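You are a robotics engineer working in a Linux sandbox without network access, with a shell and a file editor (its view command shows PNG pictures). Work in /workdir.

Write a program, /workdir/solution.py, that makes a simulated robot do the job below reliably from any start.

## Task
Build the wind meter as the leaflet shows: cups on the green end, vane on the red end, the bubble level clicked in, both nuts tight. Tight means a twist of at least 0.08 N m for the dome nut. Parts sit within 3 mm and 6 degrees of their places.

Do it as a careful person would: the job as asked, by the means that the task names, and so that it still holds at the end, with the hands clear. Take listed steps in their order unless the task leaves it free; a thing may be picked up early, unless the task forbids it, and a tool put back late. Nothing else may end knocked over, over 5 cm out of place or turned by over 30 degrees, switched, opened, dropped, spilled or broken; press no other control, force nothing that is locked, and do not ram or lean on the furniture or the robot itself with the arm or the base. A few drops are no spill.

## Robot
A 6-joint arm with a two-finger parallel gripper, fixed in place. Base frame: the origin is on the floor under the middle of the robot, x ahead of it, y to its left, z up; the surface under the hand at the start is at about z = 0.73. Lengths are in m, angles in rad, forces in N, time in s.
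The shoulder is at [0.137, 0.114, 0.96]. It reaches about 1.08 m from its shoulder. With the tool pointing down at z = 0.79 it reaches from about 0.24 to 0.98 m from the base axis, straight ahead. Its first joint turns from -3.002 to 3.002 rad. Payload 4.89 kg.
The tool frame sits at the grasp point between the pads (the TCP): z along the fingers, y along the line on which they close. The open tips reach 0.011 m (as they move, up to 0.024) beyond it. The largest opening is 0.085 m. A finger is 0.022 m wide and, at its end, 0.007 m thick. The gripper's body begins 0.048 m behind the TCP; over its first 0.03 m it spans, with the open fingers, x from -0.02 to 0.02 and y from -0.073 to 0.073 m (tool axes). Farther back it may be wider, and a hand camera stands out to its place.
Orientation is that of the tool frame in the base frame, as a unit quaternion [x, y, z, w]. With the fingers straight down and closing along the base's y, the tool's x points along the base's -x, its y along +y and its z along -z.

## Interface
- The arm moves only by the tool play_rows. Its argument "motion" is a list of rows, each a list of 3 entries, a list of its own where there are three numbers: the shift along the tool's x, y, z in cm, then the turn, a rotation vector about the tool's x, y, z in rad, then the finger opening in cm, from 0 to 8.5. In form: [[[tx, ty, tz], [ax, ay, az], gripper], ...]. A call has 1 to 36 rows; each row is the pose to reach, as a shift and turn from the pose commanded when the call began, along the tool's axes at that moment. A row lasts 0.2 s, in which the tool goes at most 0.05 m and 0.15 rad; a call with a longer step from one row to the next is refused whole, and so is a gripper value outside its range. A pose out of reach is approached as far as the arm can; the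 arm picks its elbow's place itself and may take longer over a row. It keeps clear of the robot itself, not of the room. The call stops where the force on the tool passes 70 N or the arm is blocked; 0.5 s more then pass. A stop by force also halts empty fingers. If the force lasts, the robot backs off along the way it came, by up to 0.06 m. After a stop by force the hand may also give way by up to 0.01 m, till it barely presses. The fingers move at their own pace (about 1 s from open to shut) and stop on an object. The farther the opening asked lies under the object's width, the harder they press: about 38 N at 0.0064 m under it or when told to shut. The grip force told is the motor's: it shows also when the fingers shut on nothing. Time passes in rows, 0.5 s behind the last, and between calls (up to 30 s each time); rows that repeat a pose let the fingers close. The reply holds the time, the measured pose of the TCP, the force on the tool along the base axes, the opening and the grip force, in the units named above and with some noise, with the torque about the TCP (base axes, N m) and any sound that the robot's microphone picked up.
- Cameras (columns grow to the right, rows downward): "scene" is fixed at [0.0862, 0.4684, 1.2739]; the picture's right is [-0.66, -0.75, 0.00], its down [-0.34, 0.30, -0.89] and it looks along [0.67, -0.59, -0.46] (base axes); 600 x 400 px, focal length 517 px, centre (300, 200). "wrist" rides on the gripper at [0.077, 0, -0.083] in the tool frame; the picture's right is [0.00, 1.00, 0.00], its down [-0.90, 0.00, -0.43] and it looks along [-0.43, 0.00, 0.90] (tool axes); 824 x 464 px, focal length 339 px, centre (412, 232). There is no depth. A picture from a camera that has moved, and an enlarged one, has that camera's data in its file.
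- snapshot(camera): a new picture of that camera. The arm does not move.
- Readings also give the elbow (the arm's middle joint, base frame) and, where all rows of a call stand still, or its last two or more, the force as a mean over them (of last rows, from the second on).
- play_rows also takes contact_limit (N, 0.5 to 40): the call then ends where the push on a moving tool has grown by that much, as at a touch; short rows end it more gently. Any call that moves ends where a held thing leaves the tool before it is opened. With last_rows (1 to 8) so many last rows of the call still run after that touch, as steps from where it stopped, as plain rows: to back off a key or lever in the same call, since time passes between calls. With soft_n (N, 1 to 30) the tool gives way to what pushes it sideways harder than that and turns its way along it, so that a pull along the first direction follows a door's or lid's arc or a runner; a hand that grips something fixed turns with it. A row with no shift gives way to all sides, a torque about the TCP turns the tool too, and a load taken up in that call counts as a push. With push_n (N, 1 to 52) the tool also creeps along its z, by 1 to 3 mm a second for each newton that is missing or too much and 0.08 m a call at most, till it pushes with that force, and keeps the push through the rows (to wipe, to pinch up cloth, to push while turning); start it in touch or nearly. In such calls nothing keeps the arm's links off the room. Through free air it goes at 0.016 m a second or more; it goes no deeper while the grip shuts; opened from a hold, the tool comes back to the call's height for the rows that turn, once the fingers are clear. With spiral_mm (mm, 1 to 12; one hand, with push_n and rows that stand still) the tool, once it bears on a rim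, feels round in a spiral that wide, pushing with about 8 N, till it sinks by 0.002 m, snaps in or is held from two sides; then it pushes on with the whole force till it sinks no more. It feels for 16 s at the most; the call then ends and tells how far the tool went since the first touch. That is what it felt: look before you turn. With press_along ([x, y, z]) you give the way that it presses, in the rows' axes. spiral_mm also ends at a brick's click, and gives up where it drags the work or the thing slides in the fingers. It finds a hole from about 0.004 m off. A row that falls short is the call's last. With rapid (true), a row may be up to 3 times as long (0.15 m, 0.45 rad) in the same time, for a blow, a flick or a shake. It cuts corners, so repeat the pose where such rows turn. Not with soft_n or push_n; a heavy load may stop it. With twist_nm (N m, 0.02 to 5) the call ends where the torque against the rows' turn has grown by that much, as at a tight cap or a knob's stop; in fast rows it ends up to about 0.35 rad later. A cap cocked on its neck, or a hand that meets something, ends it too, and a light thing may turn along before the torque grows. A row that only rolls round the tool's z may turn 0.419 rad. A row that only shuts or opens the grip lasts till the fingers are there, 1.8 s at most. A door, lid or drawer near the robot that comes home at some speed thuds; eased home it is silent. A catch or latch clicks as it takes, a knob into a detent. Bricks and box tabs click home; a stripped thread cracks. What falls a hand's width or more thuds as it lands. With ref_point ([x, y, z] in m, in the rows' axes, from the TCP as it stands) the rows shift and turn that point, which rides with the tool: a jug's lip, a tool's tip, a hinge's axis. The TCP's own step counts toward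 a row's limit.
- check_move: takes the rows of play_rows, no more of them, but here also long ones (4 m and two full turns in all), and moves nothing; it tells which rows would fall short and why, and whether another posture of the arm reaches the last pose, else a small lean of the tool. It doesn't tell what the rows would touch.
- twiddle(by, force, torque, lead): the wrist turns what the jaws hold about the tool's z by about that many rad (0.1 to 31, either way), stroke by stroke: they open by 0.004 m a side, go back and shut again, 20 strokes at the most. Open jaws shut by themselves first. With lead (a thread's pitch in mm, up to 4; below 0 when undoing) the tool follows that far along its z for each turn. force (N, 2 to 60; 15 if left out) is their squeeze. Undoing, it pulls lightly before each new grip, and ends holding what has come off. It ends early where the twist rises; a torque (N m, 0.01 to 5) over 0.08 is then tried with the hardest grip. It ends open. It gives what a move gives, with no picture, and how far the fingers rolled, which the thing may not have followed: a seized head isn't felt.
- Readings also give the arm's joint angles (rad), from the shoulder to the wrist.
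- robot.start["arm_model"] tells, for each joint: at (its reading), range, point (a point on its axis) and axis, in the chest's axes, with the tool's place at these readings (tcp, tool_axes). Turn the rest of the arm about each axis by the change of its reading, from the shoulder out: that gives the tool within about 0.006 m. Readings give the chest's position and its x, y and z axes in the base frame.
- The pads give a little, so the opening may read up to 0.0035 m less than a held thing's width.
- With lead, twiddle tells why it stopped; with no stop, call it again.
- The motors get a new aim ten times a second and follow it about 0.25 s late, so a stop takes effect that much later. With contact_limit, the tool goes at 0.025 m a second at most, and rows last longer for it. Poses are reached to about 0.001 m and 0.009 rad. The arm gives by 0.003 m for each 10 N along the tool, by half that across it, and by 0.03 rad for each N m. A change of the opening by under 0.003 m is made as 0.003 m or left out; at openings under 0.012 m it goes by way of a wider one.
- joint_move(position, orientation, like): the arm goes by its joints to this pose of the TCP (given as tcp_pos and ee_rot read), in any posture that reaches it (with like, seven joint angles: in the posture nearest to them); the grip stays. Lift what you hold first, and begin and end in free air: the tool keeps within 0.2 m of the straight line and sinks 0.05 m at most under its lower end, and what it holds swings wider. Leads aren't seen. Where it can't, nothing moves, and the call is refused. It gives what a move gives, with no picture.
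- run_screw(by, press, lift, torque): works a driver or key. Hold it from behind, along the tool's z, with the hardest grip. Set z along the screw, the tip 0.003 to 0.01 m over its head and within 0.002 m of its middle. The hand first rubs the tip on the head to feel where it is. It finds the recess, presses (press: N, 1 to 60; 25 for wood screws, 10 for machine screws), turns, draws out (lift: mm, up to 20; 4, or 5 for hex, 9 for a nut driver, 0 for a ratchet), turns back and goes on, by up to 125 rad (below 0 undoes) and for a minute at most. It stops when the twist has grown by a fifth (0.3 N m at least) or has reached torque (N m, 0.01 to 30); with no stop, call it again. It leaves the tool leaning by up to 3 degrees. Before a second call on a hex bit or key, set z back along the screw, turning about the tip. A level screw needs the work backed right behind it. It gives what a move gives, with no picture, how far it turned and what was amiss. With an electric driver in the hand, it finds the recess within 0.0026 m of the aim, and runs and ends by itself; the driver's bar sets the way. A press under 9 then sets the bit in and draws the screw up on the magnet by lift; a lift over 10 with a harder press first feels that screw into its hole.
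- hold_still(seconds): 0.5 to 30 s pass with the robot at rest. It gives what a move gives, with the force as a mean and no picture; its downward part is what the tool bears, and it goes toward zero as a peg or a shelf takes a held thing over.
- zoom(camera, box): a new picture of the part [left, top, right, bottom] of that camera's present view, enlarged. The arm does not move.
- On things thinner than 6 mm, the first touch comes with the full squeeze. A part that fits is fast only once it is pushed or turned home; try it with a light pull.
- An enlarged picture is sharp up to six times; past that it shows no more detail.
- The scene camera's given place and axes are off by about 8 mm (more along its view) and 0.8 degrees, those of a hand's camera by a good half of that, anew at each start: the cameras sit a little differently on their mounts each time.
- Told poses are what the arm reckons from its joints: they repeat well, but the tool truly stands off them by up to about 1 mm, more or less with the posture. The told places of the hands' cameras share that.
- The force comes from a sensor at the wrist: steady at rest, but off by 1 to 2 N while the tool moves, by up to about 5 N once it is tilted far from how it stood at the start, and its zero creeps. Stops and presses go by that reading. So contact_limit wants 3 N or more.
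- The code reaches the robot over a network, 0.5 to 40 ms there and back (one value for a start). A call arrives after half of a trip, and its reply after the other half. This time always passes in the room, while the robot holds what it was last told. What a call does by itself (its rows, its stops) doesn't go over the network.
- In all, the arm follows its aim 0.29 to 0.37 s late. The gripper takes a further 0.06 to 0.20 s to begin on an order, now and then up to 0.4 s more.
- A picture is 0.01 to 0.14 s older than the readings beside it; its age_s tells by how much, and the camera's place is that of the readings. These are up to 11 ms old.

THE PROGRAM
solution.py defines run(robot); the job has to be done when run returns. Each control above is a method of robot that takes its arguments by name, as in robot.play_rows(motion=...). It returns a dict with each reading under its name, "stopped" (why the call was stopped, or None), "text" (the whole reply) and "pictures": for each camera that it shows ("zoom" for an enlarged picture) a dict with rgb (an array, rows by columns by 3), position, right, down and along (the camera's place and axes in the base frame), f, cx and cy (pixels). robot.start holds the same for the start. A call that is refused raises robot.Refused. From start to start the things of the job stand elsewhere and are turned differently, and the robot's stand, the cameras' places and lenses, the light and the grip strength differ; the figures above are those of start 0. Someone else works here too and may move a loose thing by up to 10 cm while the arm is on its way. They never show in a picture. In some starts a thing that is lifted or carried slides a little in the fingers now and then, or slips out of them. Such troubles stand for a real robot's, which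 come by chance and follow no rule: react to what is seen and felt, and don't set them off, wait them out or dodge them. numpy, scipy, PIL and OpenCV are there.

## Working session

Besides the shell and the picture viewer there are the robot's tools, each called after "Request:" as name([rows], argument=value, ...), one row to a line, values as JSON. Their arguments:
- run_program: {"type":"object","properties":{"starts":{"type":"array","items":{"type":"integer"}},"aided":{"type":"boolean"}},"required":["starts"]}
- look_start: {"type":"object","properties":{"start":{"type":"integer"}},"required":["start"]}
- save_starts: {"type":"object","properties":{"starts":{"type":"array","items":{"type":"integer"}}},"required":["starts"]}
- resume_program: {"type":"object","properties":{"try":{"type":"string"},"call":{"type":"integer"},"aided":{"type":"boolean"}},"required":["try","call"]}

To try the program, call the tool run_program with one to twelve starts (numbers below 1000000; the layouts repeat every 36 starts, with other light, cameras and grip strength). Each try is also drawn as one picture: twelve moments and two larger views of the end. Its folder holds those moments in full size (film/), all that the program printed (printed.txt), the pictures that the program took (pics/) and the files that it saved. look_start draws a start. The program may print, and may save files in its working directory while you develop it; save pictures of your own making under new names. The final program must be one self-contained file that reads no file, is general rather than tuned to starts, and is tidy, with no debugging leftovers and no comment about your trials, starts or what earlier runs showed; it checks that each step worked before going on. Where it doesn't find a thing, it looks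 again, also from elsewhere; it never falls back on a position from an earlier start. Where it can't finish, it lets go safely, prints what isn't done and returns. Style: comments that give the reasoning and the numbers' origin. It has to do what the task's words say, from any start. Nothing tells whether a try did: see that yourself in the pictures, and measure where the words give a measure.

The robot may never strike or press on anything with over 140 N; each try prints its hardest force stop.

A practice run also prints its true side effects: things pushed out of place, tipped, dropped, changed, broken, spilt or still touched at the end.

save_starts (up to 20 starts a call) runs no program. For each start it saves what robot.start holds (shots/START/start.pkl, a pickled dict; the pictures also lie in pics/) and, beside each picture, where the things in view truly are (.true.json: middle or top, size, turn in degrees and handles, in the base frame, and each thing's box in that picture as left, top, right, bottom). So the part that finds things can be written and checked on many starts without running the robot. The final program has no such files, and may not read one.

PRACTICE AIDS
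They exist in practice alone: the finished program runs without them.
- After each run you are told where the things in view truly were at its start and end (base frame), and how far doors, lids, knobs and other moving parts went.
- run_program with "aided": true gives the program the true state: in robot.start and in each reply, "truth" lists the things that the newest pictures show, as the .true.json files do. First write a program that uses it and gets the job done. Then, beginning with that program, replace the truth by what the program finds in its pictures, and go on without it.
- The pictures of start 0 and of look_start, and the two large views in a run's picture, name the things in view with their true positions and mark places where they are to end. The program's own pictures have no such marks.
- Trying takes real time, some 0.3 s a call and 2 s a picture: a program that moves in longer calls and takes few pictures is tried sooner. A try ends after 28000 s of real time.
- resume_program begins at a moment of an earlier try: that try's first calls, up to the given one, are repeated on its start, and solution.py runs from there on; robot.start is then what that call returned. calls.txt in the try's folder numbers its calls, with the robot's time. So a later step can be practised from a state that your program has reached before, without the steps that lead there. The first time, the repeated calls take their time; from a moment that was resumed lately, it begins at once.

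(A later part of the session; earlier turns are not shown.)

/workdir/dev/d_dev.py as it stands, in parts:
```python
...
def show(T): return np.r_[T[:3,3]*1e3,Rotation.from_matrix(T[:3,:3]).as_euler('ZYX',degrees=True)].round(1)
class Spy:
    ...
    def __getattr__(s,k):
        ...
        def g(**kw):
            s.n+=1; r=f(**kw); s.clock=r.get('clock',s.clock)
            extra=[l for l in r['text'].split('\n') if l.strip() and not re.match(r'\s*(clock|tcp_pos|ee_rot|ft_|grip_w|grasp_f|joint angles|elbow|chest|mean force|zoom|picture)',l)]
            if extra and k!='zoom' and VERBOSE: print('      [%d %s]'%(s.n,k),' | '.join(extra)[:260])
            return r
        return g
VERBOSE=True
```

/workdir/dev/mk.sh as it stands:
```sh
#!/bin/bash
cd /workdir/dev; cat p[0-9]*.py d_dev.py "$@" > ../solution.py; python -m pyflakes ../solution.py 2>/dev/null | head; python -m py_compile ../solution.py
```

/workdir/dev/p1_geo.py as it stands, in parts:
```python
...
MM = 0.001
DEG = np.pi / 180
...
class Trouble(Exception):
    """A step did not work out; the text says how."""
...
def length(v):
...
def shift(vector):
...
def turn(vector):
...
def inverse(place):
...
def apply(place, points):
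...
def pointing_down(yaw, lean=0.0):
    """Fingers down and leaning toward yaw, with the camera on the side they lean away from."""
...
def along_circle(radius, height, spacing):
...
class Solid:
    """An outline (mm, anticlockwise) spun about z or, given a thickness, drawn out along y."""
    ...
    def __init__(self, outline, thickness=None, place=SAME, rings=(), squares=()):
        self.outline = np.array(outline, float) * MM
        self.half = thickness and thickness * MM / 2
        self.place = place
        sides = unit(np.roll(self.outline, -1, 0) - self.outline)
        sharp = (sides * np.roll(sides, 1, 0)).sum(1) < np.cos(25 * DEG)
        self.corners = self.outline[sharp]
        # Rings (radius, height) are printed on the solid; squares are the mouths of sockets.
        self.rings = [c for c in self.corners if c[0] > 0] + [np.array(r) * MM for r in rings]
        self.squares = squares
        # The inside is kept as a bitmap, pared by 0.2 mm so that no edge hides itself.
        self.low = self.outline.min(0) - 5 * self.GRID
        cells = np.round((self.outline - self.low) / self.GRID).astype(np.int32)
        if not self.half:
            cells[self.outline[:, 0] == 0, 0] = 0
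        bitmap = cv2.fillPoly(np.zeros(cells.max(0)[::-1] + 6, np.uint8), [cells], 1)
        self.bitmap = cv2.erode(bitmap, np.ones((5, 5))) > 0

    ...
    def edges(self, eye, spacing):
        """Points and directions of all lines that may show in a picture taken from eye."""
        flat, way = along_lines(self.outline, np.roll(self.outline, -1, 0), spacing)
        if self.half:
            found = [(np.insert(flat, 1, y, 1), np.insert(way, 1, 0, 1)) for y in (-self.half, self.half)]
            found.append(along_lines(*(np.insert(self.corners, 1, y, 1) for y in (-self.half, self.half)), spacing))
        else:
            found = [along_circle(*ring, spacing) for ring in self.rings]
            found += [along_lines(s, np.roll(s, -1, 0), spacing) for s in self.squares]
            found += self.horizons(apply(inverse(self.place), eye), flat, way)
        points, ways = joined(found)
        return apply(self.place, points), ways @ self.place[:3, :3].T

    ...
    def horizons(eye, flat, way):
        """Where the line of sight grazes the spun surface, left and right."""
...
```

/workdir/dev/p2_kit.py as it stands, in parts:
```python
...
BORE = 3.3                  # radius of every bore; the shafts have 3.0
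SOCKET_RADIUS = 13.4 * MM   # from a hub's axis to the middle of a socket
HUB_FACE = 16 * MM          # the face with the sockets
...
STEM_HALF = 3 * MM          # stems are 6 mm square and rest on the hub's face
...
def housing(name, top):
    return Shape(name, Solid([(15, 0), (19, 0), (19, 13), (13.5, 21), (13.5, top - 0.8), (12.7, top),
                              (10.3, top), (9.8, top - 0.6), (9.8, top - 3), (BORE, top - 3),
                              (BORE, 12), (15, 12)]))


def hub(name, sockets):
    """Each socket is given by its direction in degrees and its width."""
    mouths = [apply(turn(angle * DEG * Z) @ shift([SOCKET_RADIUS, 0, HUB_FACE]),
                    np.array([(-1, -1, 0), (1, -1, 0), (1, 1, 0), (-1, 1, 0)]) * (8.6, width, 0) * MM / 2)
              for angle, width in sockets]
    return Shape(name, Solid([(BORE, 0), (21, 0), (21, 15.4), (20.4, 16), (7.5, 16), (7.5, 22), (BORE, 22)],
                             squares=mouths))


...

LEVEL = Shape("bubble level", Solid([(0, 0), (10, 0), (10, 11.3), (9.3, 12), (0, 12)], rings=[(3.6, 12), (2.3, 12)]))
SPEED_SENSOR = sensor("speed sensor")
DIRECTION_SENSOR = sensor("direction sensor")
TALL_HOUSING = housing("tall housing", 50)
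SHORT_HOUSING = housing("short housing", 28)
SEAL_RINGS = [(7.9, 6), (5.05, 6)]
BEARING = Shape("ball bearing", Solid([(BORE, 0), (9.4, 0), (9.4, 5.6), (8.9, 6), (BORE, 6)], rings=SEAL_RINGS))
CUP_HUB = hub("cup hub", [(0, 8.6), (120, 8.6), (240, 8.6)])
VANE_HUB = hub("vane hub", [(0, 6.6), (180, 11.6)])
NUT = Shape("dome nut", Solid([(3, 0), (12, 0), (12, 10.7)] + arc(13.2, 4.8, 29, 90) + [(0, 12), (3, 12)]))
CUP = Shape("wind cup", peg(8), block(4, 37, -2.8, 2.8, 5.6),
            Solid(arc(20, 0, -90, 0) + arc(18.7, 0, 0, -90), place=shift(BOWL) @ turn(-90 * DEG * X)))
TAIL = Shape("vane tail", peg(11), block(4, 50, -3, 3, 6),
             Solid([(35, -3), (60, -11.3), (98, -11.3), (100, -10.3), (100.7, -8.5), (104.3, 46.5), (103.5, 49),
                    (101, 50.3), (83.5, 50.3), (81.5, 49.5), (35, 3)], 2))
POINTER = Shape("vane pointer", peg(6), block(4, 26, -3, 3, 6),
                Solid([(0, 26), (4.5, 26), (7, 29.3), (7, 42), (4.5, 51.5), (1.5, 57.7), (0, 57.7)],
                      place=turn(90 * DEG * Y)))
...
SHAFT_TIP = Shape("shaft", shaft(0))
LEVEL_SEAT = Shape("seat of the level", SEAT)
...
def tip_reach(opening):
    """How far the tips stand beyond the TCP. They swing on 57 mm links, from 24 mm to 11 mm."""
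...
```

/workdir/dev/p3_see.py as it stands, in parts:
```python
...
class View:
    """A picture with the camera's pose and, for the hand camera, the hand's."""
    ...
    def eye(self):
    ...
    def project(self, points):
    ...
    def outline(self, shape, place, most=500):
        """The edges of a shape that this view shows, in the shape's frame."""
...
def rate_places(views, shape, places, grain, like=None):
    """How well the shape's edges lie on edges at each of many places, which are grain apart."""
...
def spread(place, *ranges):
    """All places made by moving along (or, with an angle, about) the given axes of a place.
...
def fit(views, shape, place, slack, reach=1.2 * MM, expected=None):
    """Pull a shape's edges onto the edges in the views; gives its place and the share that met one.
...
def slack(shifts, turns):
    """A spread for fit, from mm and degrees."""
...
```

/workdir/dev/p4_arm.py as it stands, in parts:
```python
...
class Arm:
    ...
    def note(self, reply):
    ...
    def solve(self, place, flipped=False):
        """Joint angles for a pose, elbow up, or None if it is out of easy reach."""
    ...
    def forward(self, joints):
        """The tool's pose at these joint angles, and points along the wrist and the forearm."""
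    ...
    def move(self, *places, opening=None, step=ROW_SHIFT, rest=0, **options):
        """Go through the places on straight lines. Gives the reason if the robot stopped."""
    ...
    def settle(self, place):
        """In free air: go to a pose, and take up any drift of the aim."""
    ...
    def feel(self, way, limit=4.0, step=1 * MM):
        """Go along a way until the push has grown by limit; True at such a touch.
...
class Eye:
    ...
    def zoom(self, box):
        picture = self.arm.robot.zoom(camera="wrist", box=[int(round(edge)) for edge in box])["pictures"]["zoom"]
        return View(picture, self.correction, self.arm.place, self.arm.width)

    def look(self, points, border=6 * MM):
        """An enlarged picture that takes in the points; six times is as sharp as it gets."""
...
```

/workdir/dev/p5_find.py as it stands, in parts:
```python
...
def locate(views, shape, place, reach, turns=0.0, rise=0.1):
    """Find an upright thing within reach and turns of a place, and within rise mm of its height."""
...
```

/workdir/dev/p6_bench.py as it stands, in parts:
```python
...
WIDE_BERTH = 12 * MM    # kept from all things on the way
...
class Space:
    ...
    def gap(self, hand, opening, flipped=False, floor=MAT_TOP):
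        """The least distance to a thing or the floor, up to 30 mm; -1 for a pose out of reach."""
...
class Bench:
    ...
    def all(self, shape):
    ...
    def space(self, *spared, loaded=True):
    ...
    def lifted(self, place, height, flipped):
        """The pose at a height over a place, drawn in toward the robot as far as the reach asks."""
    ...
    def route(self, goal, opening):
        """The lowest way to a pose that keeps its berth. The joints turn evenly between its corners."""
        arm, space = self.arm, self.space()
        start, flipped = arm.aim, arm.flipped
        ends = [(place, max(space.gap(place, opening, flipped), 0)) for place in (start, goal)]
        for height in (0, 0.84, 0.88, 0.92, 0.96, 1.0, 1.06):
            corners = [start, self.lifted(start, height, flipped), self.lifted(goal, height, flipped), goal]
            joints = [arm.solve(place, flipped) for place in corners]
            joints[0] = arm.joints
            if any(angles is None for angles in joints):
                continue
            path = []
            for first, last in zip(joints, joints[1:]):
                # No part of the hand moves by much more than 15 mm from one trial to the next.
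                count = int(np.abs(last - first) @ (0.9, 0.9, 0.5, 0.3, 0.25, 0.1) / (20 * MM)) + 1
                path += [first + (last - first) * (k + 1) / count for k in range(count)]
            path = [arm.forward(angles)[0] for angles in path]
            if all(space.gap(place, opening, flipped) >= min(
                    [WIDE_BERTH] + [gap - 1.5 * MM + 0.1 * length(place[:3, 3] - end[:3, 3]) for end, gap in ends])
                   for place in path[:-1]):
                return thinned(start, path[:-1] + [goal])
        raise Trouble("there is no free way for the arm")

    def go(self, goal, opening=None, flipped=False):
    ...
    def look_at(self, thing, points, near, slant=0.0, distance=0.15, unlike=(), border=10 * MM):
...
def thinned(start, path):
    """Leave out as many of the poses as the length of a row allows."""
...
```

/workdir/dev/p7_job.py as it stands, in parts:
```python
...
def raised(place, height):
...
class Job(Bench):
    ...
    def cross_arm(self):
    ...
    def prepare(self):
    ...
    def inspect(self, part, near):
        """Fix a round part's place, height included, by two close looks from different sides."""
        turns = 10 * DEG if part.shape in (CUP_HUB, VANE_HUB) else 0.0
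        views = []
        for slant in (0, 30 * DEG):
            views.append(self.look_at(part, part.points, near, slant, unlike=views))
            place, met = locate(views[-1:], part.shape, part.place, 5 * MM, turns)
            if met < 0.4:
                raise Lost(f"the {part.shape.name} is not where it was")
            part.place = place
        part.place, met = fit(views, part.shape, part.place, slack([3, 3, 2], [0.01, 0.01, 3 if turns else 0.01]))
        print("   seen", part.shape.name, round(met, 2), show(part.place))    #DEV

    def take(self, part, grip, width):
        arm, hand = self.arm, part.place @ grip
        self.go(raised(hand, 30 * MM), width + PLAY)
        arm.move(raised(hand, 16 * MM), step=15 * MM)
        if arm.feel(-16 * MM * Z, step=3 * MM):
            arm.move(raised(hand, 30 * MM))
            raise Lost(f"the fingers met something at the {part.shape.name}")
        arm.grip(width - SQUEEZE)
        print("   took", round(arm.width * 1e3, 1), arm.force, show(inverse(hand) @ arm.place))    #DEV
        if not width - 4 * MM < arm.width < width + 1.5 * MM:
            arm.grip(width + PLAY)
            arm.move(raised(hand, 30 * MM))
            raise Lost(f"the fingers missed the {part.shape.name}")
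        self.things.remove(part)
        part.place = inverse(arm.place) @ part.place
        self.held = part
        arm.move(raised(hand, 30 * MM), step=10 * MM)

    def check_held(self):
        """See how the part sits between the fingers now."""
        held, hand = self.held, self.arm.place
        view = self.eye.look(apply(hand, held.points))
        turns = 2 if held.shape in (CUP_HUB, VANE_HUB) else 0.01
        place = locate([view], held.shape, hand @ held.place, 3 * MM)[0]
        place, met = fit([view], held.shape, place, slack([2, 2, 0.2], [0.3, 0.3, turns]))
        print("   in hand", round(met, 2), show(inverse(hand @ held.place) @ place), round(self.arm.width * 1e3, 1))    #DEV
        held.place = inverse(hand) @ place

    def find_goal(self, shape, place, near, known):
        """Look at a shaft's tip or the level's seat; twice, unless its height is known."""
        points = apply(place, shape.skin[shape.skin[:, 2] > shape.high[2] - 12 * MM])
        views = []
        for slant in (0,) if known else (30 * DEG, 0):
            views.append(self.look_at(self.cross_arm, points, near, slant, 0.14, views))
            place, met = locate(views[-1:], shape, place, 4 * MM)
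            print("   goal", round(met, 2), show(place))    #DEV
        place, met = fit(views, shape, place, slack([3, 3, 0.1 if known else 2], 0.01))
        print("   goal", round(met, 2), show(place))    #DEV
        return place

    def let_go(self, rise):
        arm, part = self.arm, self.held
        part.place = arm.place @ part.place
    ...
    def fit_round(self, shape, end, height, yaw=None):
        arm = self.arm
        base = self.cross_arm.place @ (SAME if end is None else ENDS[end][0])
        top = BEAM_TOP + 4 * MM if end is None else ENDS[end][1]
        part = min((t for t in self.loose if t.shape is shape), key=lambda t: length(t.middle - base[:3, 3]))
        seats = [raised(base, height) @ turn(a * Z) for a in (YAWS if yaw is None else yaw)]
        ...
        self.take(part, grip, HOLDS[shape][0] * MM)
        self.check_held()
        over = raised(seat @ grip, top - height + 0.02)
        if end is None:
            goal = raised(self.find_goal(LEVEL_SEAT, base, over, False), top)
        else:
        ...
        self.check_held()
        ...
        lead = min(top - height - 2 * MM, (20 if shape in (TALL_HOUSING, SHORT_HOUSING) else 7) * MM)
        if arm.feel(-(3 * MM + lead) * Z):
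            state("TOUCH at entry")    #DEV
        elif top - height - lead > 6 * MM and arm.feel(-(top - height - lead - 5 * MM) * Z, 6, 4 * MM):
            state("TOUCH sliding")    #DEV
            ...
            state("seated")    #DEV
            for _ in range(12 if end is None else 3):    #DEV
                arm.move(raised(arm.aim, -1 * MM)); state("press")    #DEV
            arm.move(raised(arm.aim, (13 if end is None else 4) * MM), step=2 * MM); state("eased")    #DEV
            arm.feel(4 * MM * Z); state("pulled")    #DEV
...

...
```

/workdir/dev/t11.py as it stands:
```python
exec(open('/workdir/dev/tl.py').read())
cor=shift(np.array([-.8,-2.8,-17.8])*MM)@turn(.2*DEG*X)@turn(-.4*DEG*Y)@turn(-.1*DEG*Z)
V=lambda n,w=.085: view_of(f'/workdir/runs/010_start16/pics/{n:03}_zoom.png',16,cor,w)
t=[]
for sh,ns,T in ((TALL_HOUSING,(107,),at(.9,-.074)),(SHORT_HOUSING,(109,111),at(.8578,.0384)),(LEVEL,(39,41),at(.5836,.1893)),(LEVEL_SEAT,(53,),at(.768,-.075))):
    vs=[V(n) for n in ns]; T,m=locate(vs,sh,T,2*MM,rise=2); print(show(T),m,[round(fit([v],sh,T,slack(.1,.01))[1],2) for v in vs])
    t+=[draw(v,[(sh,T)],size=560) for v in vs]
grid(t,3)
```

View /workdir/pics/m.png

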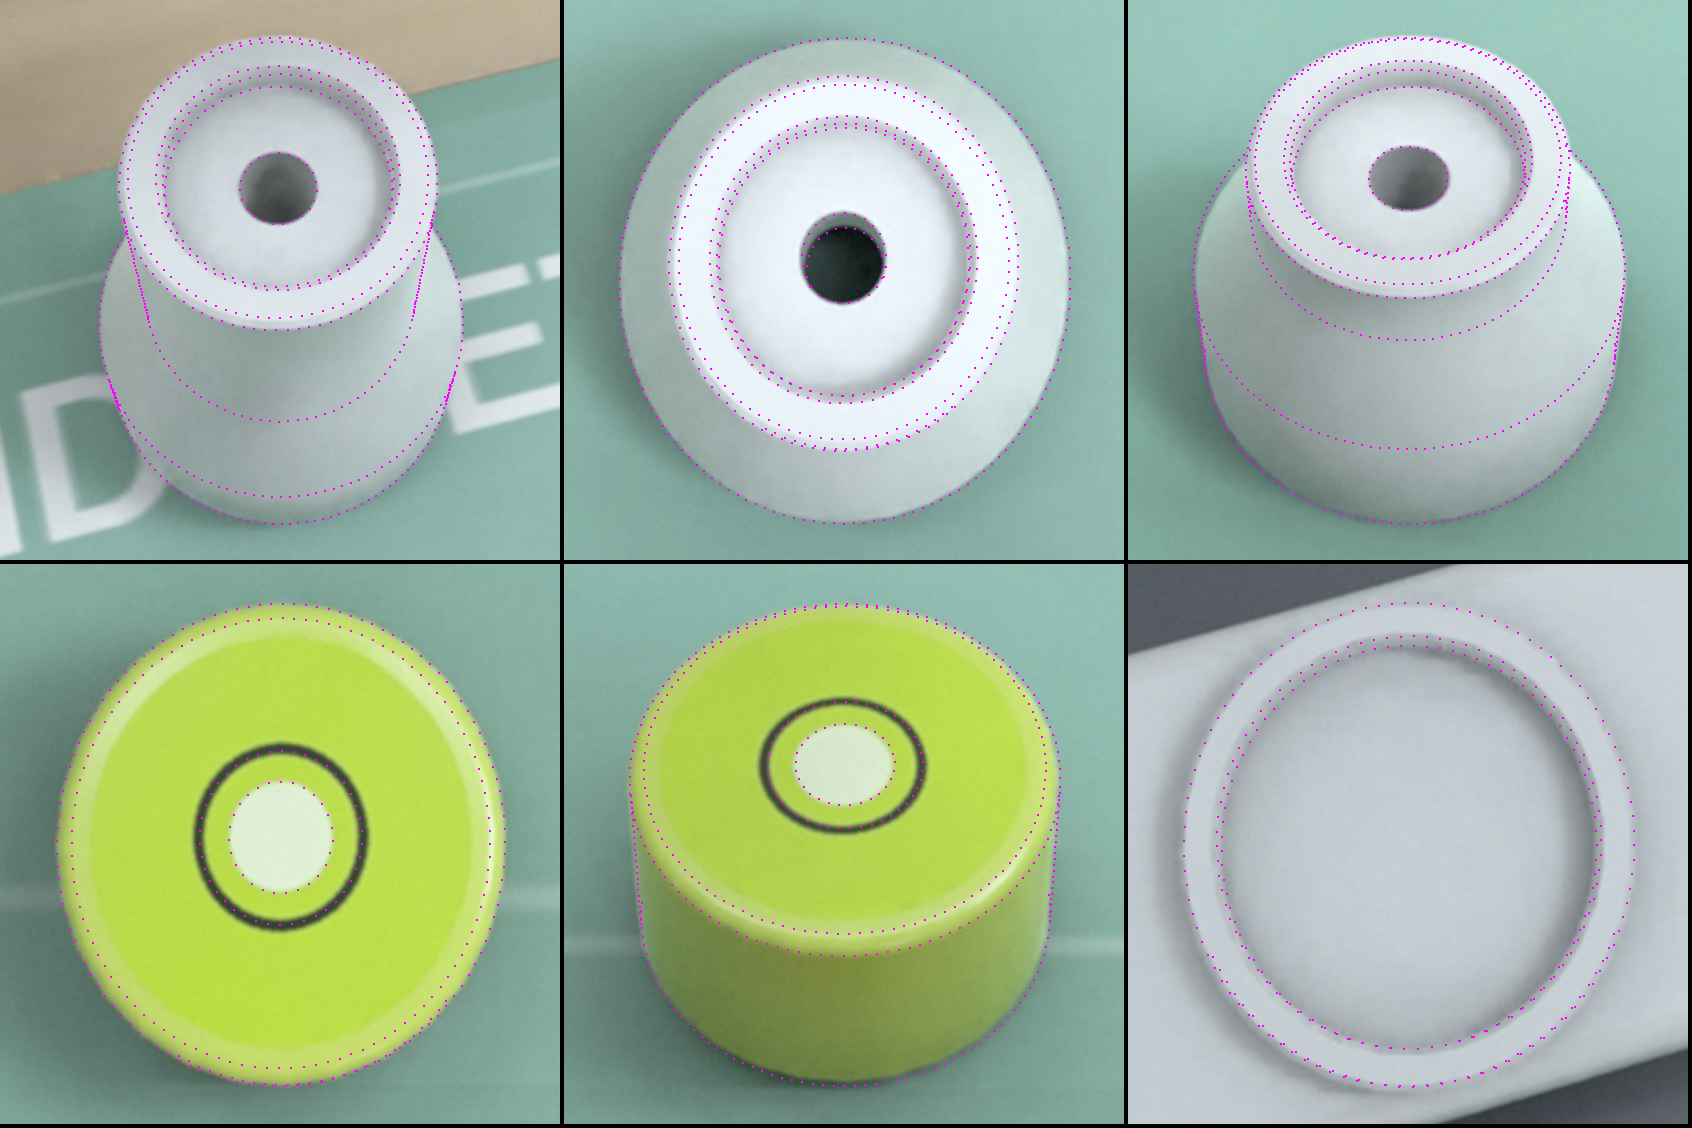

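```bash
cd /workdir; cat > dev/ed.py <<'E'
def edit(f,*pairs):
    f='/workdir/dev/'+f; s=open(f).read()
    for a,b in zip(pairs[::2],pairs[1::2]):
        if isinstance(a,tuple):
            i=s.index(a[0]); j=len(s) if a[1] is None else s.index(a[1],i+1); s=s[:i]+b+s[j:]
        else:
            assert s.count(a)>=1,(f,a); s=s.replace(a,b)
    open(f,'w').write(s)
E
python - <<'E'
exec(open('dev/ed.py').read())
edit('p1_geo.py',
('        sharp = (sides','        self.squares = squares'),
'''        bends = np.arccos(np.clip((sides * np.roll(sides, 1, 0)).sum(1), -1, 1))
        self.corners = self.outline[bends > 25 * DEG]
        # A sharp corner shows all round, as do the given rings (radius, height), which are
        # printed on the solid. A blunt one shows only where it forms the silhouette.
        self.rings = [c for c in self.outline[bends > 55 * DEG] if c[0] > 0] + [np.array(r) * MM for r in rings]
        self.blunt = [(self.outline[k], sides[[k - 1, k]]) for k in np.flatnonzero((bends > 25 * DEG) & (bends <= 55 * DEG))]
''',
"        self.squares = squares\n","        self.squares = squares      # the mouths of sockets\n",
'''            found += self.horizons(apply(inverse(self.place), eye), flat, way)
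''','''            eye = apply(inverse(self.place), eye)
            found += self.horizons(eye, flat, way)
            for (radius, height), sides in self.blunt:
                points, ways = along_circle(radius, height, spacing)
                facing = [(np.cross(ways, Z) * up - Z * out) * (eye - points) for out, up in sides]
                keep = facing[0].sum(1) * facing[1].sum(1) < 0
                found.append((points[keep], ways[keep]))
''')
edit('p2_kit.py',
"(BORE, 12), (15, 12)]))","(BORE, 12), (15, 12)], rings=[(10.1, top)]))",
"Solid([(0, 0), (10, 0), (10, 11.3), (9.3, 12), (0, 12)], rings=[(3.6, 12), (2.3, 12)]))","Solid([(0, 0), (9.9, 0), (9.9, 11.3), (9.2, 12), (0, 12)],\n                                    rings=[(3.95, 12), (3.55, 12), (2.3, 12)]))",
"squares=mouths))","rings=[(20.7, 15.7)], squares=mouths))",
"Solid([(BORE, 0), (9.4, 0), (9.4, 5.6), (8.9, 6), (BORE, 6)], rings=SEAL_RINGS)","Solid([(BORE, 0), (9.4, 0), (9.4, 5.6), (8.9, 6), (BORE, 6)], rings=SEAL_RINGS)")
edit('p4_arm.py',
'''        picture = self.arm.robot.zoom(camera="wrist", box=[int(round(edge)) for edge in box])["pictures"]["zoom"]
        return View(picture, self.correction, self.arm.place, self.arm.width)''',
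'''        reply = self.arm.robot.zoom(camera="wrist", box=[int(round(edge)) for edge in box])
        picture = reply["pictures"]["zoom"]
        if "tcp_pos" in reply:    #DEV
            self.arm.note(reply)
        else: print("no pose in zoom")    #DEV
        return View(picture, self.correction, self.arm.place, self.arm.width)''')
edit('p6_bench.py',
('        for height in (0, 0.84','        raise Trouble("there is no free way'),
'''        for berth, back, height in itertools.product((WIDE_BERTH, 4 * MM), (0, 0.06), (0, 0.84, 0.88, 0.92, 0.96, 1.0, 1.06)):
            first, last = (place @ shift(-back * Z) for place in (start, goal))
            corners = [first, self.lifted(first, height, flipped), self.lifted(last, height, flipped), last, goal]
            joints = [arm.joints] + [arm.solve(place, flipped) for place in corners]
            if any(angles is None for angles in joints):
                continue
            path = []
            for first, last in zip(joints, joints[1:]):
                # No part of the hand moves by more than 20 mm from one trial to the next.
                count = int(np.abs(last - first) @ (0.9, 0.9, 0.5, 0.3, 0.25, 0.1) / (20 * MM) + 0.8)
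                path += [arm.forward(first + (last - first) * (k + 1) / count)[0] for k in range(count)]
            # Close to its ends the way may be as tight as they are.
            if all(space.gap(place, opening, flipped) >= min(
                    [berth] + [gap - 1.5 * MM + 0.1 * length(place[:3, 3] - end[:3, 3]) for end, gap in ends])
                   for place in path[:-1]):
                return thinned(start, path[:-1] + [goal])
''')
edit('p7_job.py',
"if met < 0.4:","if met < 0.3:",
('        self.held = part\n','    def find_goal'),
'''        self.held = part
        arm.move(rest=1)
        # The part still stands on its ground, so its height is sure. A fit that leaves the
        # height free errs by as much now as it will later, when the part may have slid.
        view = self.eye.look(apply(arm.place, part.points))
        sure = self.fit_held(view, 0.15)
        self.bias = inverse(self.fit_held(view, 4)) @ sure
        print("   gripped", show(inverse(part.place) @ sure), "bias", show(self.bias))    #DEV
        part.place = sure
        arm.move(raised(hand, 30 * MM), step=10 * MM)

    def fit_held(self, view, rise):
        shape, place = self.held.shape, view.hand @ self.held.place
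        turns = {CUP_HUB: (0.3, 0.3, 2), VANE_HUB: (0.3, 0.3, 2)}.get(shape, 3 if shape in (CUP, TAIL, POINTER) else (0.3, 0.3, 0.01))
        places = spread(place, (shift, X, 2 * MM, 0.5 * MM), (shift, Y, 2 * MM, 0.5 * MM), (shift, Z, rise * MM, 0.5 * MM))
        place = places[rate_places([view], shape, places, 0.5 * MM).argmax()]
        place, met = fit([view], shape, place, slack([2, 2, rise], turns))
        tile("held %.2f" % met, [view], shape, place)    #DEV
        return inverse(view.hand) @ place

    def check_held(self):
        """See how the part sits between the fingers now."""
        place = self.fit_held(self.eye.look(apply(self.arm.place, self.held.points)), 4) @ self.bias
        print("   in hand", show(inverse(self.held.place) @ place), round(self.arm.width * 1e3, 1))    #DEV
        self.held.place = place

''',
'''        self.check_held()
        over = raised''','''        over = raised''',
"            goal = raised(self.find_goal(LEVEL_SEAT, base, over, False), top)",
'''            for end_, (offset, top_) in ENDS.items():
                self.tips[end_] = self.find_goal(SHAFT_TIP, raised(base @ offset, top_), over, False)
            goal = shift((self.tips["green"][:3, 3] + self.tips["red"][:3, 3]) / 2 - (124.6 * MM - top) * Z)''',
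"if arm.feel(-(3 * MM + lead) * Z):\n            state(\"TOUCH at entry\")    #DEV",
'''if arm.feel(-(3 * MM + lead) * Z) and end is not None:
            state("TOUCH at entry")    #DEV
            for _ in range(14):    #DEV
                if arm.force[2] < 14: arm.move(raised(arm.aim, -1 * MM)); state("press")    #DEV
        if shape is NUT:    #DEV
            for _ in range(4):    #DEV
                r = arm.robot.twiddle(by=31, force=15, torque=0.15, lead=1); arm.note(r); arm.aim = arm.place.copy(); arm.opening = arm.width    #DEV
                print(r["text"]); state("twiddled")    #DEV
                if "twist" in r["text"] or r["stopped"]: break    #DEV
        elif arm.force[2] > 12:    #DEV
            pass    #DEV''',
"elif top - height - lead > 6 * MM and arm.feel(-(top - height - lead - 5 * MM) * Z, 6, 4 * MM):","elif top - height - lead > 6 * MM and arm.feel(-((arm.place @ part.place)[2, 3] - entry[2, 3] + top - height - 5 * MM) * Z, 8, 3 * MM):",
"for _ in range(12 if end is None else 3):    #DEV\n                arm.move(raised(arm.aim, -1 * MM)); state(\"press\")    #DEV\n            arm.move(raised(arm.aim, (13 if end is None else 4) * MM), step=2 * MM); state(\"eased\")    #DEV",
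"while arm.force[2] < (35 if end is None else 6):    #DEV\n                arm.move(raised(arm.aim, -1 * MM)); state(\"press\")    #DEV\n            arm.move(raised(arm.aim, arm.force[2] / 2.2 * MM), step=2 * MM); state(\"eased\")    #DEV",
'''

ENDS = ''','''
    def fit_peg(self, shape, hub, angle):
        arm = self.arm
        part = max((t for t in self.loose if t.shape is shape), key=lambda t: t.place[2, 2])
        grips = [shift([5.5 * MM, 0, -2.2 * MM]) @ pointing_down(yaw) @ shift(-tip_reach(8 * MM) * Z) for yaw in (0, np.pi)]
        socket = turn(angle * Z) @ shift([SOCKET_RADIUS, 0, HUB_FACE + STEM_HALF])
        grip = next(g for g in grips if arm.solve(part.place @ g) is not None and arm.solve(raised(hub.place @ socket @ g, 0.04)) is not None)
        views = []
        for slant in (0, 30 * DEG):
            views.append(self.look_at(part, part.points, raised(part.place @ grip, 0.04), slant, 0.17, unlike=views))
            part.place, met = locate(views[-1:], shape, part.place, 4 * MM, 4 * DEG)
        part.place, met = fit(views, shape, part.place, slack(3, 5), 2 * MM)
        print("   seen", part.shape.name, round(met, 2), show(part.place)); tile("seen", views, shape, part.place)
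        self.take(part, grip, {CUP: 8, TAIL: 11, POINTER: 6}[shape] * MM)
        print("   lifted", arm.force)
        views = []
        for slant in (30 * DEG, 0):
            views.append(self.look_at(self.cross_arm, hub.points, raised(hub.place @ socket @ grip, 0.04), slant, 0.14, views))
            hub.place, met = locate(views[-1:], hub.shape, hub.place, 2 * MM, 18 * DEG)
        hub.place, met = fit(views, hub.shape, hub.place, slack(2, [1, 1, 3]))
        print("   hub", round(met, 2), show(hub.place)); tile("hub", views, hub.shape, hub.place)
        seat = hub.place @ socket
        self.go(raised(seat, 32 * MM) @ inverse(part.place))
        self.check_held()
        arm.settle(raised(seat, 15 * MM) @ inverse(part.place))
        def state(what):
            arm.move(rest=2); print("  ", what, show(inverse(seat) @ arm.place @ part.place), arm.force)
        state("over")
        arm.feel(-18 * MM * Z); state("touch")
        for _ in range(20):
            if arm.force[2] < 15: arm.move(raised(arm.aim, -1 * MM)); state("press")
        arm.move(raised(arm.aim, arm.force[2] / 2.2 * MM), step=2 * MM); state("eased")
        arm.feel(3 * MM * Z); state("pulled")
        arm.feel(-8 * MM * Z, 8); state("back")
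        self.let_go(30 * MM)
        part.place = seat
        self.fitted.append(part)


ENDS = ''',
'''        print("   goal", round(met, 2), show(place))    #DEV
        return place''','''        print("   goal", round(met, 2), show(place)); tile("goal", views, shape, place)    #DEV
        return place''',
'''round(met, 2), show(part.place))    #DEV''','''round(met, 2), show(part.place)); tile("seen", views, part.shape, part.place)    #DEV''',
'''            print("   goal", round(met, 2), show(place))    #DEV
''','')
edit('d_dev.py',
"|mean force|zoom|picture)","|mean force|zoom|picture|joints allow)",
"' | '.join(extra)[:260])","re.sub('the force on the tool changed.*?tool got','CONTACT',' | '.join(extra))[:300])",
"VERBOSE=True","""VERBOSE=True
_print=print; LOG=[]
def print(*a,**k):
    if not LOG: LOG.append(open('log.txt','w'))
    _print(*a,file=LOG[0],flush=True)
TILES=[0]
def tile(label,views,shape,place,size=330):
    TILES[0]+=1; print('      tile',TILES[0],label)
    for i,v in enumerate(views):
        im=(255*(v.rgb/255.)**.65).astype(np.uint8); uv=v.project(apply(place,v.outline(shape,place,400)[0]))
        a=v.project(apply(place,shape.skin)); lo,hi=a.min(0),a.max(0); c=(lo+hi)/2; k=size/((hi-lo).max()*1.25+10)
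        M=np.array([[-k,0,size/2+k*c[0]],[0,-k,size/2+k*c[1]]]); im=cv2.warpAffine(im,M,(size,size),flags=cv2.INTER_CUBIC)
        for x,y in np.round(uv@M[:,:2].T+M[:,2]).astype(int):
            if 0<=x<size and 0<=y<size: im[y,x]=(255,0,255)
        cv2.putText(im,'%d %s'%(TILES[0],label),(2,12),0,.42,(255,255,0)); cv2.imwrite('t%03d_%d.jpg'%(TILES[0],i),im[...,::-1],[1,93])
""")
E
cat > dev/e2.py <<'E'
def run(robot):
    spy=Spy(robot); job=Job(spy)
    job.prepare()
    def do(f,*a):
        print('##',a[0].name,'call',spy.n,'t',spy.clock)
        try: f(*a)
        except Trouble as e:
            print('TROUBLE',e)
            if job.held: raise
    for a in ((LEVEL,None,.050),(SPEED_SENSOR,'green',.051),(DIRECTION_SENSOR,'red',.051),(TALL_HOUSING,'green',.051),(SHORT_HOUSING,'red',.051),
        (BEARING,'green',.098),(BEARING,'red',.076),(CUP_HUB,'green',.104,np.arange(3)*120*DEG),(VANE_HUB,'red',.082,[0.])): do(job.fit_round,*a)
    do(job.fit_peg,CUP,job.all(CUP_HUB)[0],0)
    do(job.fit_peg,TAIL,job.all(VANE_HUB)[0],np.pi)
    do(job.fit_peg,POINTER,job.all(VANE_HUB)[0],0)
    do(job.fit_round,NUT,'green',.126)
    do(job.fit_round,NUT,'red',.104)
    job.look_at(job.cross_arm,job.cross_arm.points,job.arm.aim,45*DEG,.3)
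E
dev/mk.sh e2.py; python dev/t11.py
```

```text
[899.68 -73.68 736.94   0.    -0.     0.  ] 0.5304231159718099 [np.float64(0.53)]
[857.83  38.21 737.34  -0.    -0.    -0.  ] 0.622224534900585 [np.float64(0.71), np.float64(0.7)]
[583.62 189.22 737.44   0.     0.    -0.  ] 0.9455138593070127 [np.float64(0.96), np.float64(0.93)]
[767.77 -74.82 738.22  -0.     0.     0.  ] 0.6816390946032111 [np.float64(0.68)]
```

Request:
run_program(starts=[0,16])

```text
start 0: the program crashed; ended at 211 s after 111 calls; force stops 0; side effects: none; picture: runs/011_start0/film.png
truly, at the start (base frame, m): cross arm on its foot middle [0.768, -0.125, 0.806], turned -90.0 degrees; speed sensor middle [0.67, 0.191, 0.742], turned 94.0 degrees; tall housing middle [0.61, 0.115, 0.763], turned 170.0 degrees; ball bearing middle [0.653, 0.055, 0.752], turned -90.0 degrees; cup hub middle [0.861, -0.017, 0.749], turned 176.0 degrees; wind cup middle [0.839, 0.267, 0.744], turned 168.0 degrees; wind cup middle [0.8, 0.126, 0.764], turned 90.0 degrees; wind cup middle [0.738, 0.126, 0.764], turned 90.0 degrees; direction sensor middle [0.911, -0.152, 0.742], turned 79.0 degrees; short housing middle [0.603, -0.113, 0.752], turned -30.0 degrees; ball bearing middle [0.653, -0.305, 0.752], turned -90.0 degrees; vane hub middle [0.672, -0.397, 0.749], turned -54.0 degrees; vane tail middle [0.756, -0.39, 0.783], turned -90.0 degrees; vane pointer middle [0.831, -0.367, 0.761], turned -90.0 degrees; dome nut middle [0.598, 0.217, 0.747], turned 125.0 degrees; dome nut middle [0.579, -0.266, 0.747], turned 99.0 degrees
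truly, at the end (base frame, m): cross arm on its foot middle [0.769, -0.125, 0.806], turned -90.0 degrees; speed sensor middle [0.67, 0.191, 0.742], turned 94.0 degrees; tall housing middle [0.61, 0.115, 0.763], turned 170.0 degrees; ball bearing middle [0.653, 0.055, 0.752], turned -90.0 degrees; cup hub middle [0.861, -0.017, 0.749], turned 176.0 degrees; wind cup middle [0.839, 0.267, 0.744], turned 168.0 degrees; wind cup middle [0.8, 0.126, 0.764], turned 90.0 degrees; wind cup middle [0.738, 0.126, 0.764], turned 90.0 degrees; direction sensor middle [0.911, -0.152, 0.742], turned 79.0 degrees; short housing middle [0.603, -0.113, 0.752], turned -30.0 degrees; ball bearing middle [0.653, -0.305, 0.752], turned -90.0 degrees; vane hub middle [0.672, -0.397, 0.749], turned -54.0 degrees; vane tail middle [0.756, -0.39, 0.783], turned -90.0 degrees; vane pointer middle [0.831, -0.367, 0.761], turned -90.0 degrees; dome nut middle [0.598, 0.217, 0.747], turned 125.0 degrees; dome nut middle [0.579, -0.266, 0.747], turned 99.0 degrees
Traceback (most recent call last):
  File "solution.py", line 1501, in run
    (BEARING,'green',.098),(BEARING,'red',.076),(CUP_HUB,'green',.104,np.arange(3)*120*DEG),(VANE_HUB,'red',.082,[0.])): do(job.fit_round,*a)
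                                                                                                                         ~~^^^^^^^^^^^^^^^^^^
  File "solution.py", line 1496, in do
    try: f(*a)
         ~^^^^
  File "solution.py", line 1374, in fit_round
    part = min((t for t in self.loose if t.shape is shape), key=lambda t: length(t.middle - base[:3, 3]))
ValueError: min() iterable argument is empty

start 16: the program crashed; ended at 275 s after 155 calls; force stops 0; side effects: none; picture: runs/011_start16/film.png
truly, at the start (base frame, m): cross arm on its foot middle [0.768, -0.075, 0.806], turned -90.0 degrees; speed sensor middle [0.683, 0.057, 0.742], turned -139.0 degrees; tall housing middle [0.9, -0.074, 0.763], turned 89.0 degrees; ball bearing middle [0.653, 0.105, 0.752], turned -90.0 degrees; cup hub middle [0.686, 0.296, 0.749], turned 32.0 degrees; wind cup middle [0.942, 0.214, 0.739], turned 54.0 degrees; wind cup middle [0.828, 0.209, 0.747], turned 124.0 degrees; wind cup middle [0.738, 0.176, 0.764], turned 90.0 degrees; direction sensor middle [0.924, -0.162, 0.742], turned -174.0 degrees; short housing middle [0.858, 0.038, 0.752], turned 90.0 degrees; ball bearing middle [0.653, -0.255, 0.752], turned -90.0 degrees; vane hub middle [0.603, -0.389, 0.749], turned 27.0 degrees; vane tail middle [0.756, -0.34, 0.783], turned -90.0 degrees; vane pointer middle [0.831, -0.317, 0.761], turned -90.0 degrees; dome nut middle [0.604, 0.297, 0.747], turned -77.0 degrees; dome nut middle [0.583, -0.258, 0.747], turned -132.0 degrees
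truly, at the end (base frame, m): cross arm on its foot middle [0.769, -0.075, 0.806], turned -90.0 degrees; speed sensor middle [0.626, -0.025, 0.742], turned -123.0 degrees; tall housing middle [0.866, -0.016, 0.763], turned 101.0 degrees; ball bearing middle [0.653, 0.105, 0.752], turned -90.0 degrees; cup hub middle [0.686, 0.296, 0.749], turned 32.0 degrees; wind cup middle [0.942, 0.214, 0.739], turned 54.0 degrees; wind cup middle [0.828, 0.209, 0.747], turned 124.0 degrees; wind cup middle [0.738, 0.176, 0.764], turned 90.0 degrees; direction sensor middle [0.768, -0.19, 0.794], turned 171.0 degrees; short housing middle [0.858, 0.038, 0.752], turned 90.0 degrees; ball bearing middle [0.653, -0.255, 0.752], turned -90.0 degrees; vane hub middle [0.603, -0.389, 0.749], turned 27.0 degrees; vane tail middle [0.756, -0.34, 0.783], turned -90.0 degrees; vane pointer middle [0.831, -0.317, 0.761], turned -90.0 degrees; dome nut middle [0.604, 0.297, 0.747], turned -77.0 degrees; dome nut middle [0.583, -0.258, 0.747], turned -132.0 degrees
Traceback (most recent call last):
  File "solution.py", line 1501, in run
    (BEARING,'green',.098),(BEARING,'red',.076),(CUP_HUB,'green',.104,np.arange(3)*120*DEG),(VANE_HUB,'red',.082,[0.])): do(job.fit_round,*a)
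                                                                                                                         ~~^^^^^^^^^^^^^^^^^^
  File "solution.py", line 1496, in do
    try: f(*a)
         ~^^^^
  File "solution.py", line 1385, in fit_round
    goal = self.tips[end] = self.find_goal(SHAFT_TIP, self.tips.get(end, raised(base, top)), over, end in self.tips)
                            ~~~~~~~~~~~~~~^^^^^^^^^^^^^^^^^^^^^^^^^^^^^^^^^^^^^^^^^^^^^^^^^^^^^^^^^^^^^^^^^^^^^^^^^^
  File "solution.py", line 1356, in find_goal
    views.append(self.look_at(self.cross_arm, points, near, slant, 0.14, views))
                 ~~~~~~~~~~~~^^^^^^^^^^^^^^^^^^^^^^^^^^^^^^^^^^^^^^^^^^^^^^^^^^
  File "solution.py", line 1115, in look_at
    self.go(hand)
    ~~~~~~~^^^^^^
  File "solution.py", line 1072, in go
    raise Trouble(f"the arm was stopped on its way: {stopped}")
<run_path>.Trouble: the arm was stopped on its way: stopped in row 6: the held thing left the tool; the commanded pose is now the measured one
```

```bash
cd /workdir; cat > dev/lg.sh <<'E'
#!/bin/bash
# compact log: lg.sh run
sed -E 's/np.float64//g; s/ +/ /g; s/\[ /[/g; s/ \]/]/g; s/-0\. /0 /g; s/\. / /g' /workdir/runs/$1/log.txt | cut -c1-${2:-220}
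E
chmod +x dev/lg.sh; dev/lg.sh 011_start0 | grep -v "calibration view" | head -60; echo; dev/lg.sh 011_start16 | grep -v "calibration view\|press" | tail -n +14
```

```text
no pose in zoom
no pose in zoom
no pose in zoom
no pose in zoom
no pose in zoom
no pose in zoom
 stock 21 []
no pose in zoom
no pose in zoom
no pose in zoom
no pose in zoom
no pose in zoom
no pose in zoom
no pose in zoom
no pose in zoom
 calibration [-2.4 -1.3 -0.5 0.6 0.1 -0.9] 0.08
 stock 21 []
## bubble level call 29 t 80.2
 grip 8.5 [0 0 29.6 150 0 -180.]
no pose in zoom
no pose in zoom
 seen bubble level 0.93 [629.5 -166.1 737.9 0.2 0 -0.]
 tile 1 seen
 took 19.8 [-0.07 0.02 -0.31] [-0.5 -0.9 -0.2 0 -0.3 0.1]
no pose in zoom
 tile 2 held 0.92
 tile 3 held 0.92
 gripped [-0.3 -1.3 -0.1 0 0.1 0.] bias [-0.6 0.3 0.8 0 0 0.1]
no pose in zoom
no pose in zoom
 goal 0.67 [767.3 -9 871.7 -90 0 -0.]
 tile 4 goal
no pose in zoom
no pose in zoom
 goal 0.88 [767.8 -240.1 851 -90 0 -0.]
 tile 5 goal
no pose in zoom
 tile 6 held 0.90
 in hand [-0.1 0.1 -0.9 0 -0.1 0.1] 19.8
 over [-0.3 -0.5 7.2 0 0.3 -0.1] [0.28 -0.04 0.02]
 [54 play_rows] stopped in row 5: CONTACT
 near [0 -0.4 4 0 0.3 -0.1] [-0.04 -0.29 -0.03]
 [56 play_rows] stopped in row 4: CONTACT
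 seated [0.1 -0.6 4 0 0.3 -0.1] [-0.03 -0.27 0.04]
 press [0.1 -0.6 3.9 0 0.3 -0.1] [0.04 -0.29 2.05]
 press [0.2 -0.7 3.8 0 0.3 -0.1] [-0.2 -0.19 4.14]
 press [0.5 -0.9 3.8 0 0.2 -0.2] [-0.43 -0.11 6.16]
 press [0.3 -0.5 3.8 0 0.2 -0.2] [0.25 -0.69 7.84]
 press [0.6 -0.7 3.7 0 0.2 -0.2] [-1.13 0.07 10.18]
 press [0.6 -0.6 3.7 0 0.1 -0.2] [-0.37 -0.61 11.83]
 press [0.7 -0.6 3.7 0 -0.1 -0.3] [-1.07 -0.53 13.63]
 press [0.5 -0.9 3.6 0 0 -0.3] [-3.17 0.62 16.16]
 press [0.5 -0.8 3.6 0 -0.1 -0.3] [-2.23 -0.11 17.73]
 press [0.5 -1 3.5 0 -0.2 -0.4] [-1.57 0.82 19.4]
 press [0.7 -0.9 3.5 0 -0.2 -0.4] [-3.01 0.25 21.67]
 press [0.6 -1.1 3.4 0 -0.3 -0.3] [-2.41 1.48 23.37]
 [82 play_rows] heard: snap
 press [0.4 -0.8 2.3 0 -0.1 -0.3] [-4.59 1.48 24.03]
 press [0.6 -0.8 2.3 0 -0.2 -0.4] [-4.45 1.41 23.92]
 press [0.6 -1 1.9 0 -0.2 -0.4] [-4.99 1.57 25.76]

no pose in zoom
no pose in zoom
 calibration [-0.7 -2.8 -18 -0.1 -0.4 0.2] 0.07
 stock 22 [('cup rack', (0.44)), ('speed sen', (0.43)), ('bubble le', (0.37))]
## bubble level call 29 t 78.9
 grip 8.5 [0 0 29.6 180 0 180.]
no pose in zoom
no pose in zoom
 seen bubble level 0.95 [583.5 189.3 737.5 0 0 -0.]
 tile 1 seen
 took 19.6 [0.08 0.17 0.23] [-0.5 -0.4 0.4 0 0 -0.1]
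no pose in zoom
 tile 2 held 0.94
 tile 3 held 0.94
 gripped [-0.1 -0.2 -0.1 0 0.1 0.] bias [-0.6 0 0.8 0 0.1 -0.]
no pose in zoom
no pose in zoom
 goal 0.6 [767.7 40.4 872.8 -89.9 0 0.]
 tile 4 goal
no pose in zoom
no pose in zoom
 goal 0.78 [768 -189.6 851.1 -89.9 0 0.]
 tile 5 goal
no pose in zoom
 tile 6 held 0.92
 in hand [0.7 -0.3 -0.3 0 0 -0.] 19.6
 over [0.2 -0.5 7.6 0.1 -0.1 -0.3] [0.55 0.5 -0.06]
 near [0.2 -0.3 3 0.1 -0.1 -0.2] [-0.01 0.43 1.73]
 [55 play_rows] stopped in row 4: CONTACT
 seated [0.2 -0.3 3 0.1 -0.1 -0.2] [-0.18 0.47 0.56]
 [75 play_rows] heard: snap
 eased [1.5 -0.1 -0.3 0.1 -0.3 -0.1] [3.44 0.64 2.06]
 [99 play_rows] stopped in row 4: CONTACT
 pulled [1.5 -0.1 -0.3 0.1 -0.3 -0.1] [3.2 0.32 -0.64]
 [101 play_rows] stopped in row 4: CONTACT
 back [1.4 -0.2 -0.3 0.1 -0.2 -0.2] [3.46 0.15 -0.52]
## speed sensor call 104 t 198.4
 grip 5.1 [-6.7 0 27.9 180 30 180.]
no pose in zoom
TROUBLE the speed sensor is not where it was
## direction sensor call 106 t 204.9
 grip 8.2 [0 0 25.6 165 0 180.]
no pose in zoom
no pose in zoom
 seen direction sensor 0.82 [923.8 -161.5 737.3 0 0 0.]
 tile 7 seen
 took 26.8 [0.5 0.24 1.29] [0.9 -0.5 -0.1 0.2 0.5 -0.1]
no pose in zoom
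 tile 8 held 0.84
 tile 9 held 0.84
 gripped [-0.1 -0.3 -0.1 0 0.3 0.] bias [-0.4 0.1 0.5 0 0.2 0.]
no pose in zoom
 goal 0.83 [768.5 -190.1 851.1 -89.9 0 0.]
 tile 10 goal
no pose in zoom
 tile 11 held 0.89
 in hand [0.1 -0.3 0 0 0.3 0.] 26.8
 over [-0.4 0.1 65.1 0 0.3 -0.1] [0.52 0.49 -0.18]
 near [-0.1 0.3 5.3 0 0.3 -0.1] [0.03 0.46 -0.23]
 [128 play_rows] stopped in row 8: CONTACT
 seated [0 0.2 0.7 0 0.2 -0.] [-0.28 0.37 0.42]
 eased [-0.3 0.3 0.7 -0.2 0.2 0.1] [0.2 0.03 0.17]
 pulled [-0.4 0.3 4.7 -0.2 0.2 0.1] [-0.16 0.51 -0.56]
 [140 play_rows] stopped in row 8: CONTACT
 back [-0.2 0.1 0.5 -0.2 0.2 0.1] [0.25 0.42 -0.26]
## tall housing call 143 t 258.6
 grip 9.9 [0 0 48.8 165 0 180.]
no pose in zoom
no pose in zoom
 seen tall housing 0.61 [899.7 -73.5 737.2 0 0 -0.]
 tile 12 seen
 took 26.0 [0.35 -0.05 -0.03] [0.3 0.7 -0.1 0.2 0.2 0.]
no pose in zoom
 tile 13 held 0.68
 tile 14 held 0.70
 gripped [0.6 0.6 0.2 0 -0.2 -0.3] bias [0.1 0 -0.3 0 0.1 0.1]
 [155 play_rows] stopped in row 6: the held thing left the tool; the commanded pose is now the measured one
TROUBLE the arm was stopped on its way: stopped in row 6: the held thing left the tool; the commanded pose is now the measured one
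```

```bash
cd /workdir; dev/lg.sh 011_start0 | grep -v "calibration view\|no pose" | tail -n +33 | head -30;  dev/lg.sh 011_start16 | grep "press\|snap" | awk '{printf "%s/%s  ", $4, $NF}'; python dev/mont.py pics/m.png 5 1 0 runs/011_start0/t004* runs/011_start0/t005* runs/011_start0/t006* runs/011_start16/t004* runs/011_start16/t005* runs/011_start16/t006*
```

```text
 press [0.7 -0.9 3.5 0 -0.2 -0.4] [-3.01 0.25 21.67]
 press [0.6 -1.1 3.4 0 -0.3 -0.3] [-2.41 1.48 23.37]
 [82 play_rows] heard: snap
 press [0.4 -0.8 2.3 0 -0.1 -0.3] [-4.59 1.48 24.03]
 press [0.6 -0.8 2.3 0 -0.2 -0.4] [-4.45 1.41 23.92]
 press [0.6 -1 1.9 0 -0.2 -0.4] [-4.99 1.57 25.76]
 press [0.7 -0.9 1.9 0 -0.2 -0.4] [-5 1.1 27.75]
 press [0.7 -0.9 1.9 0 -0.2 -0.5] [-5.37 1.4 29.62]
 press [0.8 -1 1.9 0 -0.3 -0.4] [-6.07 1.63 31.82]
 press [0.9 -1.1 1.6 0 -0.2 -0.5] [-6.44 1.83 33.51]
 press [1.3 -1.3 -0.8 0 -0.3 -0.3] [-5.35 1.29 31.36]
 press [1.4 -1.4 -0.9 0 -0.3 -0.2] [-4.38 2.87 31.75]
 press [1.4 -1.4 -0.9 0 -0.3 -0.2] [-4.8 3.04 34.04]
 press [1.5 -1.5 -0.9 0 -0.3 -0.2] [-5.31 3.26 36.03]
 eased [1.4 -1.4 -0.7 0 -0.2 -0.] [3.29 0.29 3.54]
 [106 play_rows] stopped in row 4: CONTACT
 pulled [1.4 -1.4 -0.7 0 -0.4 -0.1] [3.92 -0.32 -0.79]
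 [108 play_rows] stopped in row 5: CONTACT
 back [1.3 -1.4 -0.7 0 -0.4 -0.1] [4.13 -0.33 -0.51]
## speed sensor call 111 t 211.4
3/2.48]  2.9/4.57]  2.9/6.54]  2.8/8.73]  2.5/10.83]  2.4/12.58]  2.4/14.88]  2.3/16.94]  2.3/18.68]  snap/snap  1.7/19.78]  1.6/21.55]  1.6/23.64]  1.5/25.62]  1.3/27.48]  -0.5/25.63]  -0.5/26.82]  -0.5/28.9]  -0.5/30.95]  -0.5/33.05]  -0.5/35.13]  0.6/2.62]  0.6/4.67]  0.6/6.54]  
```

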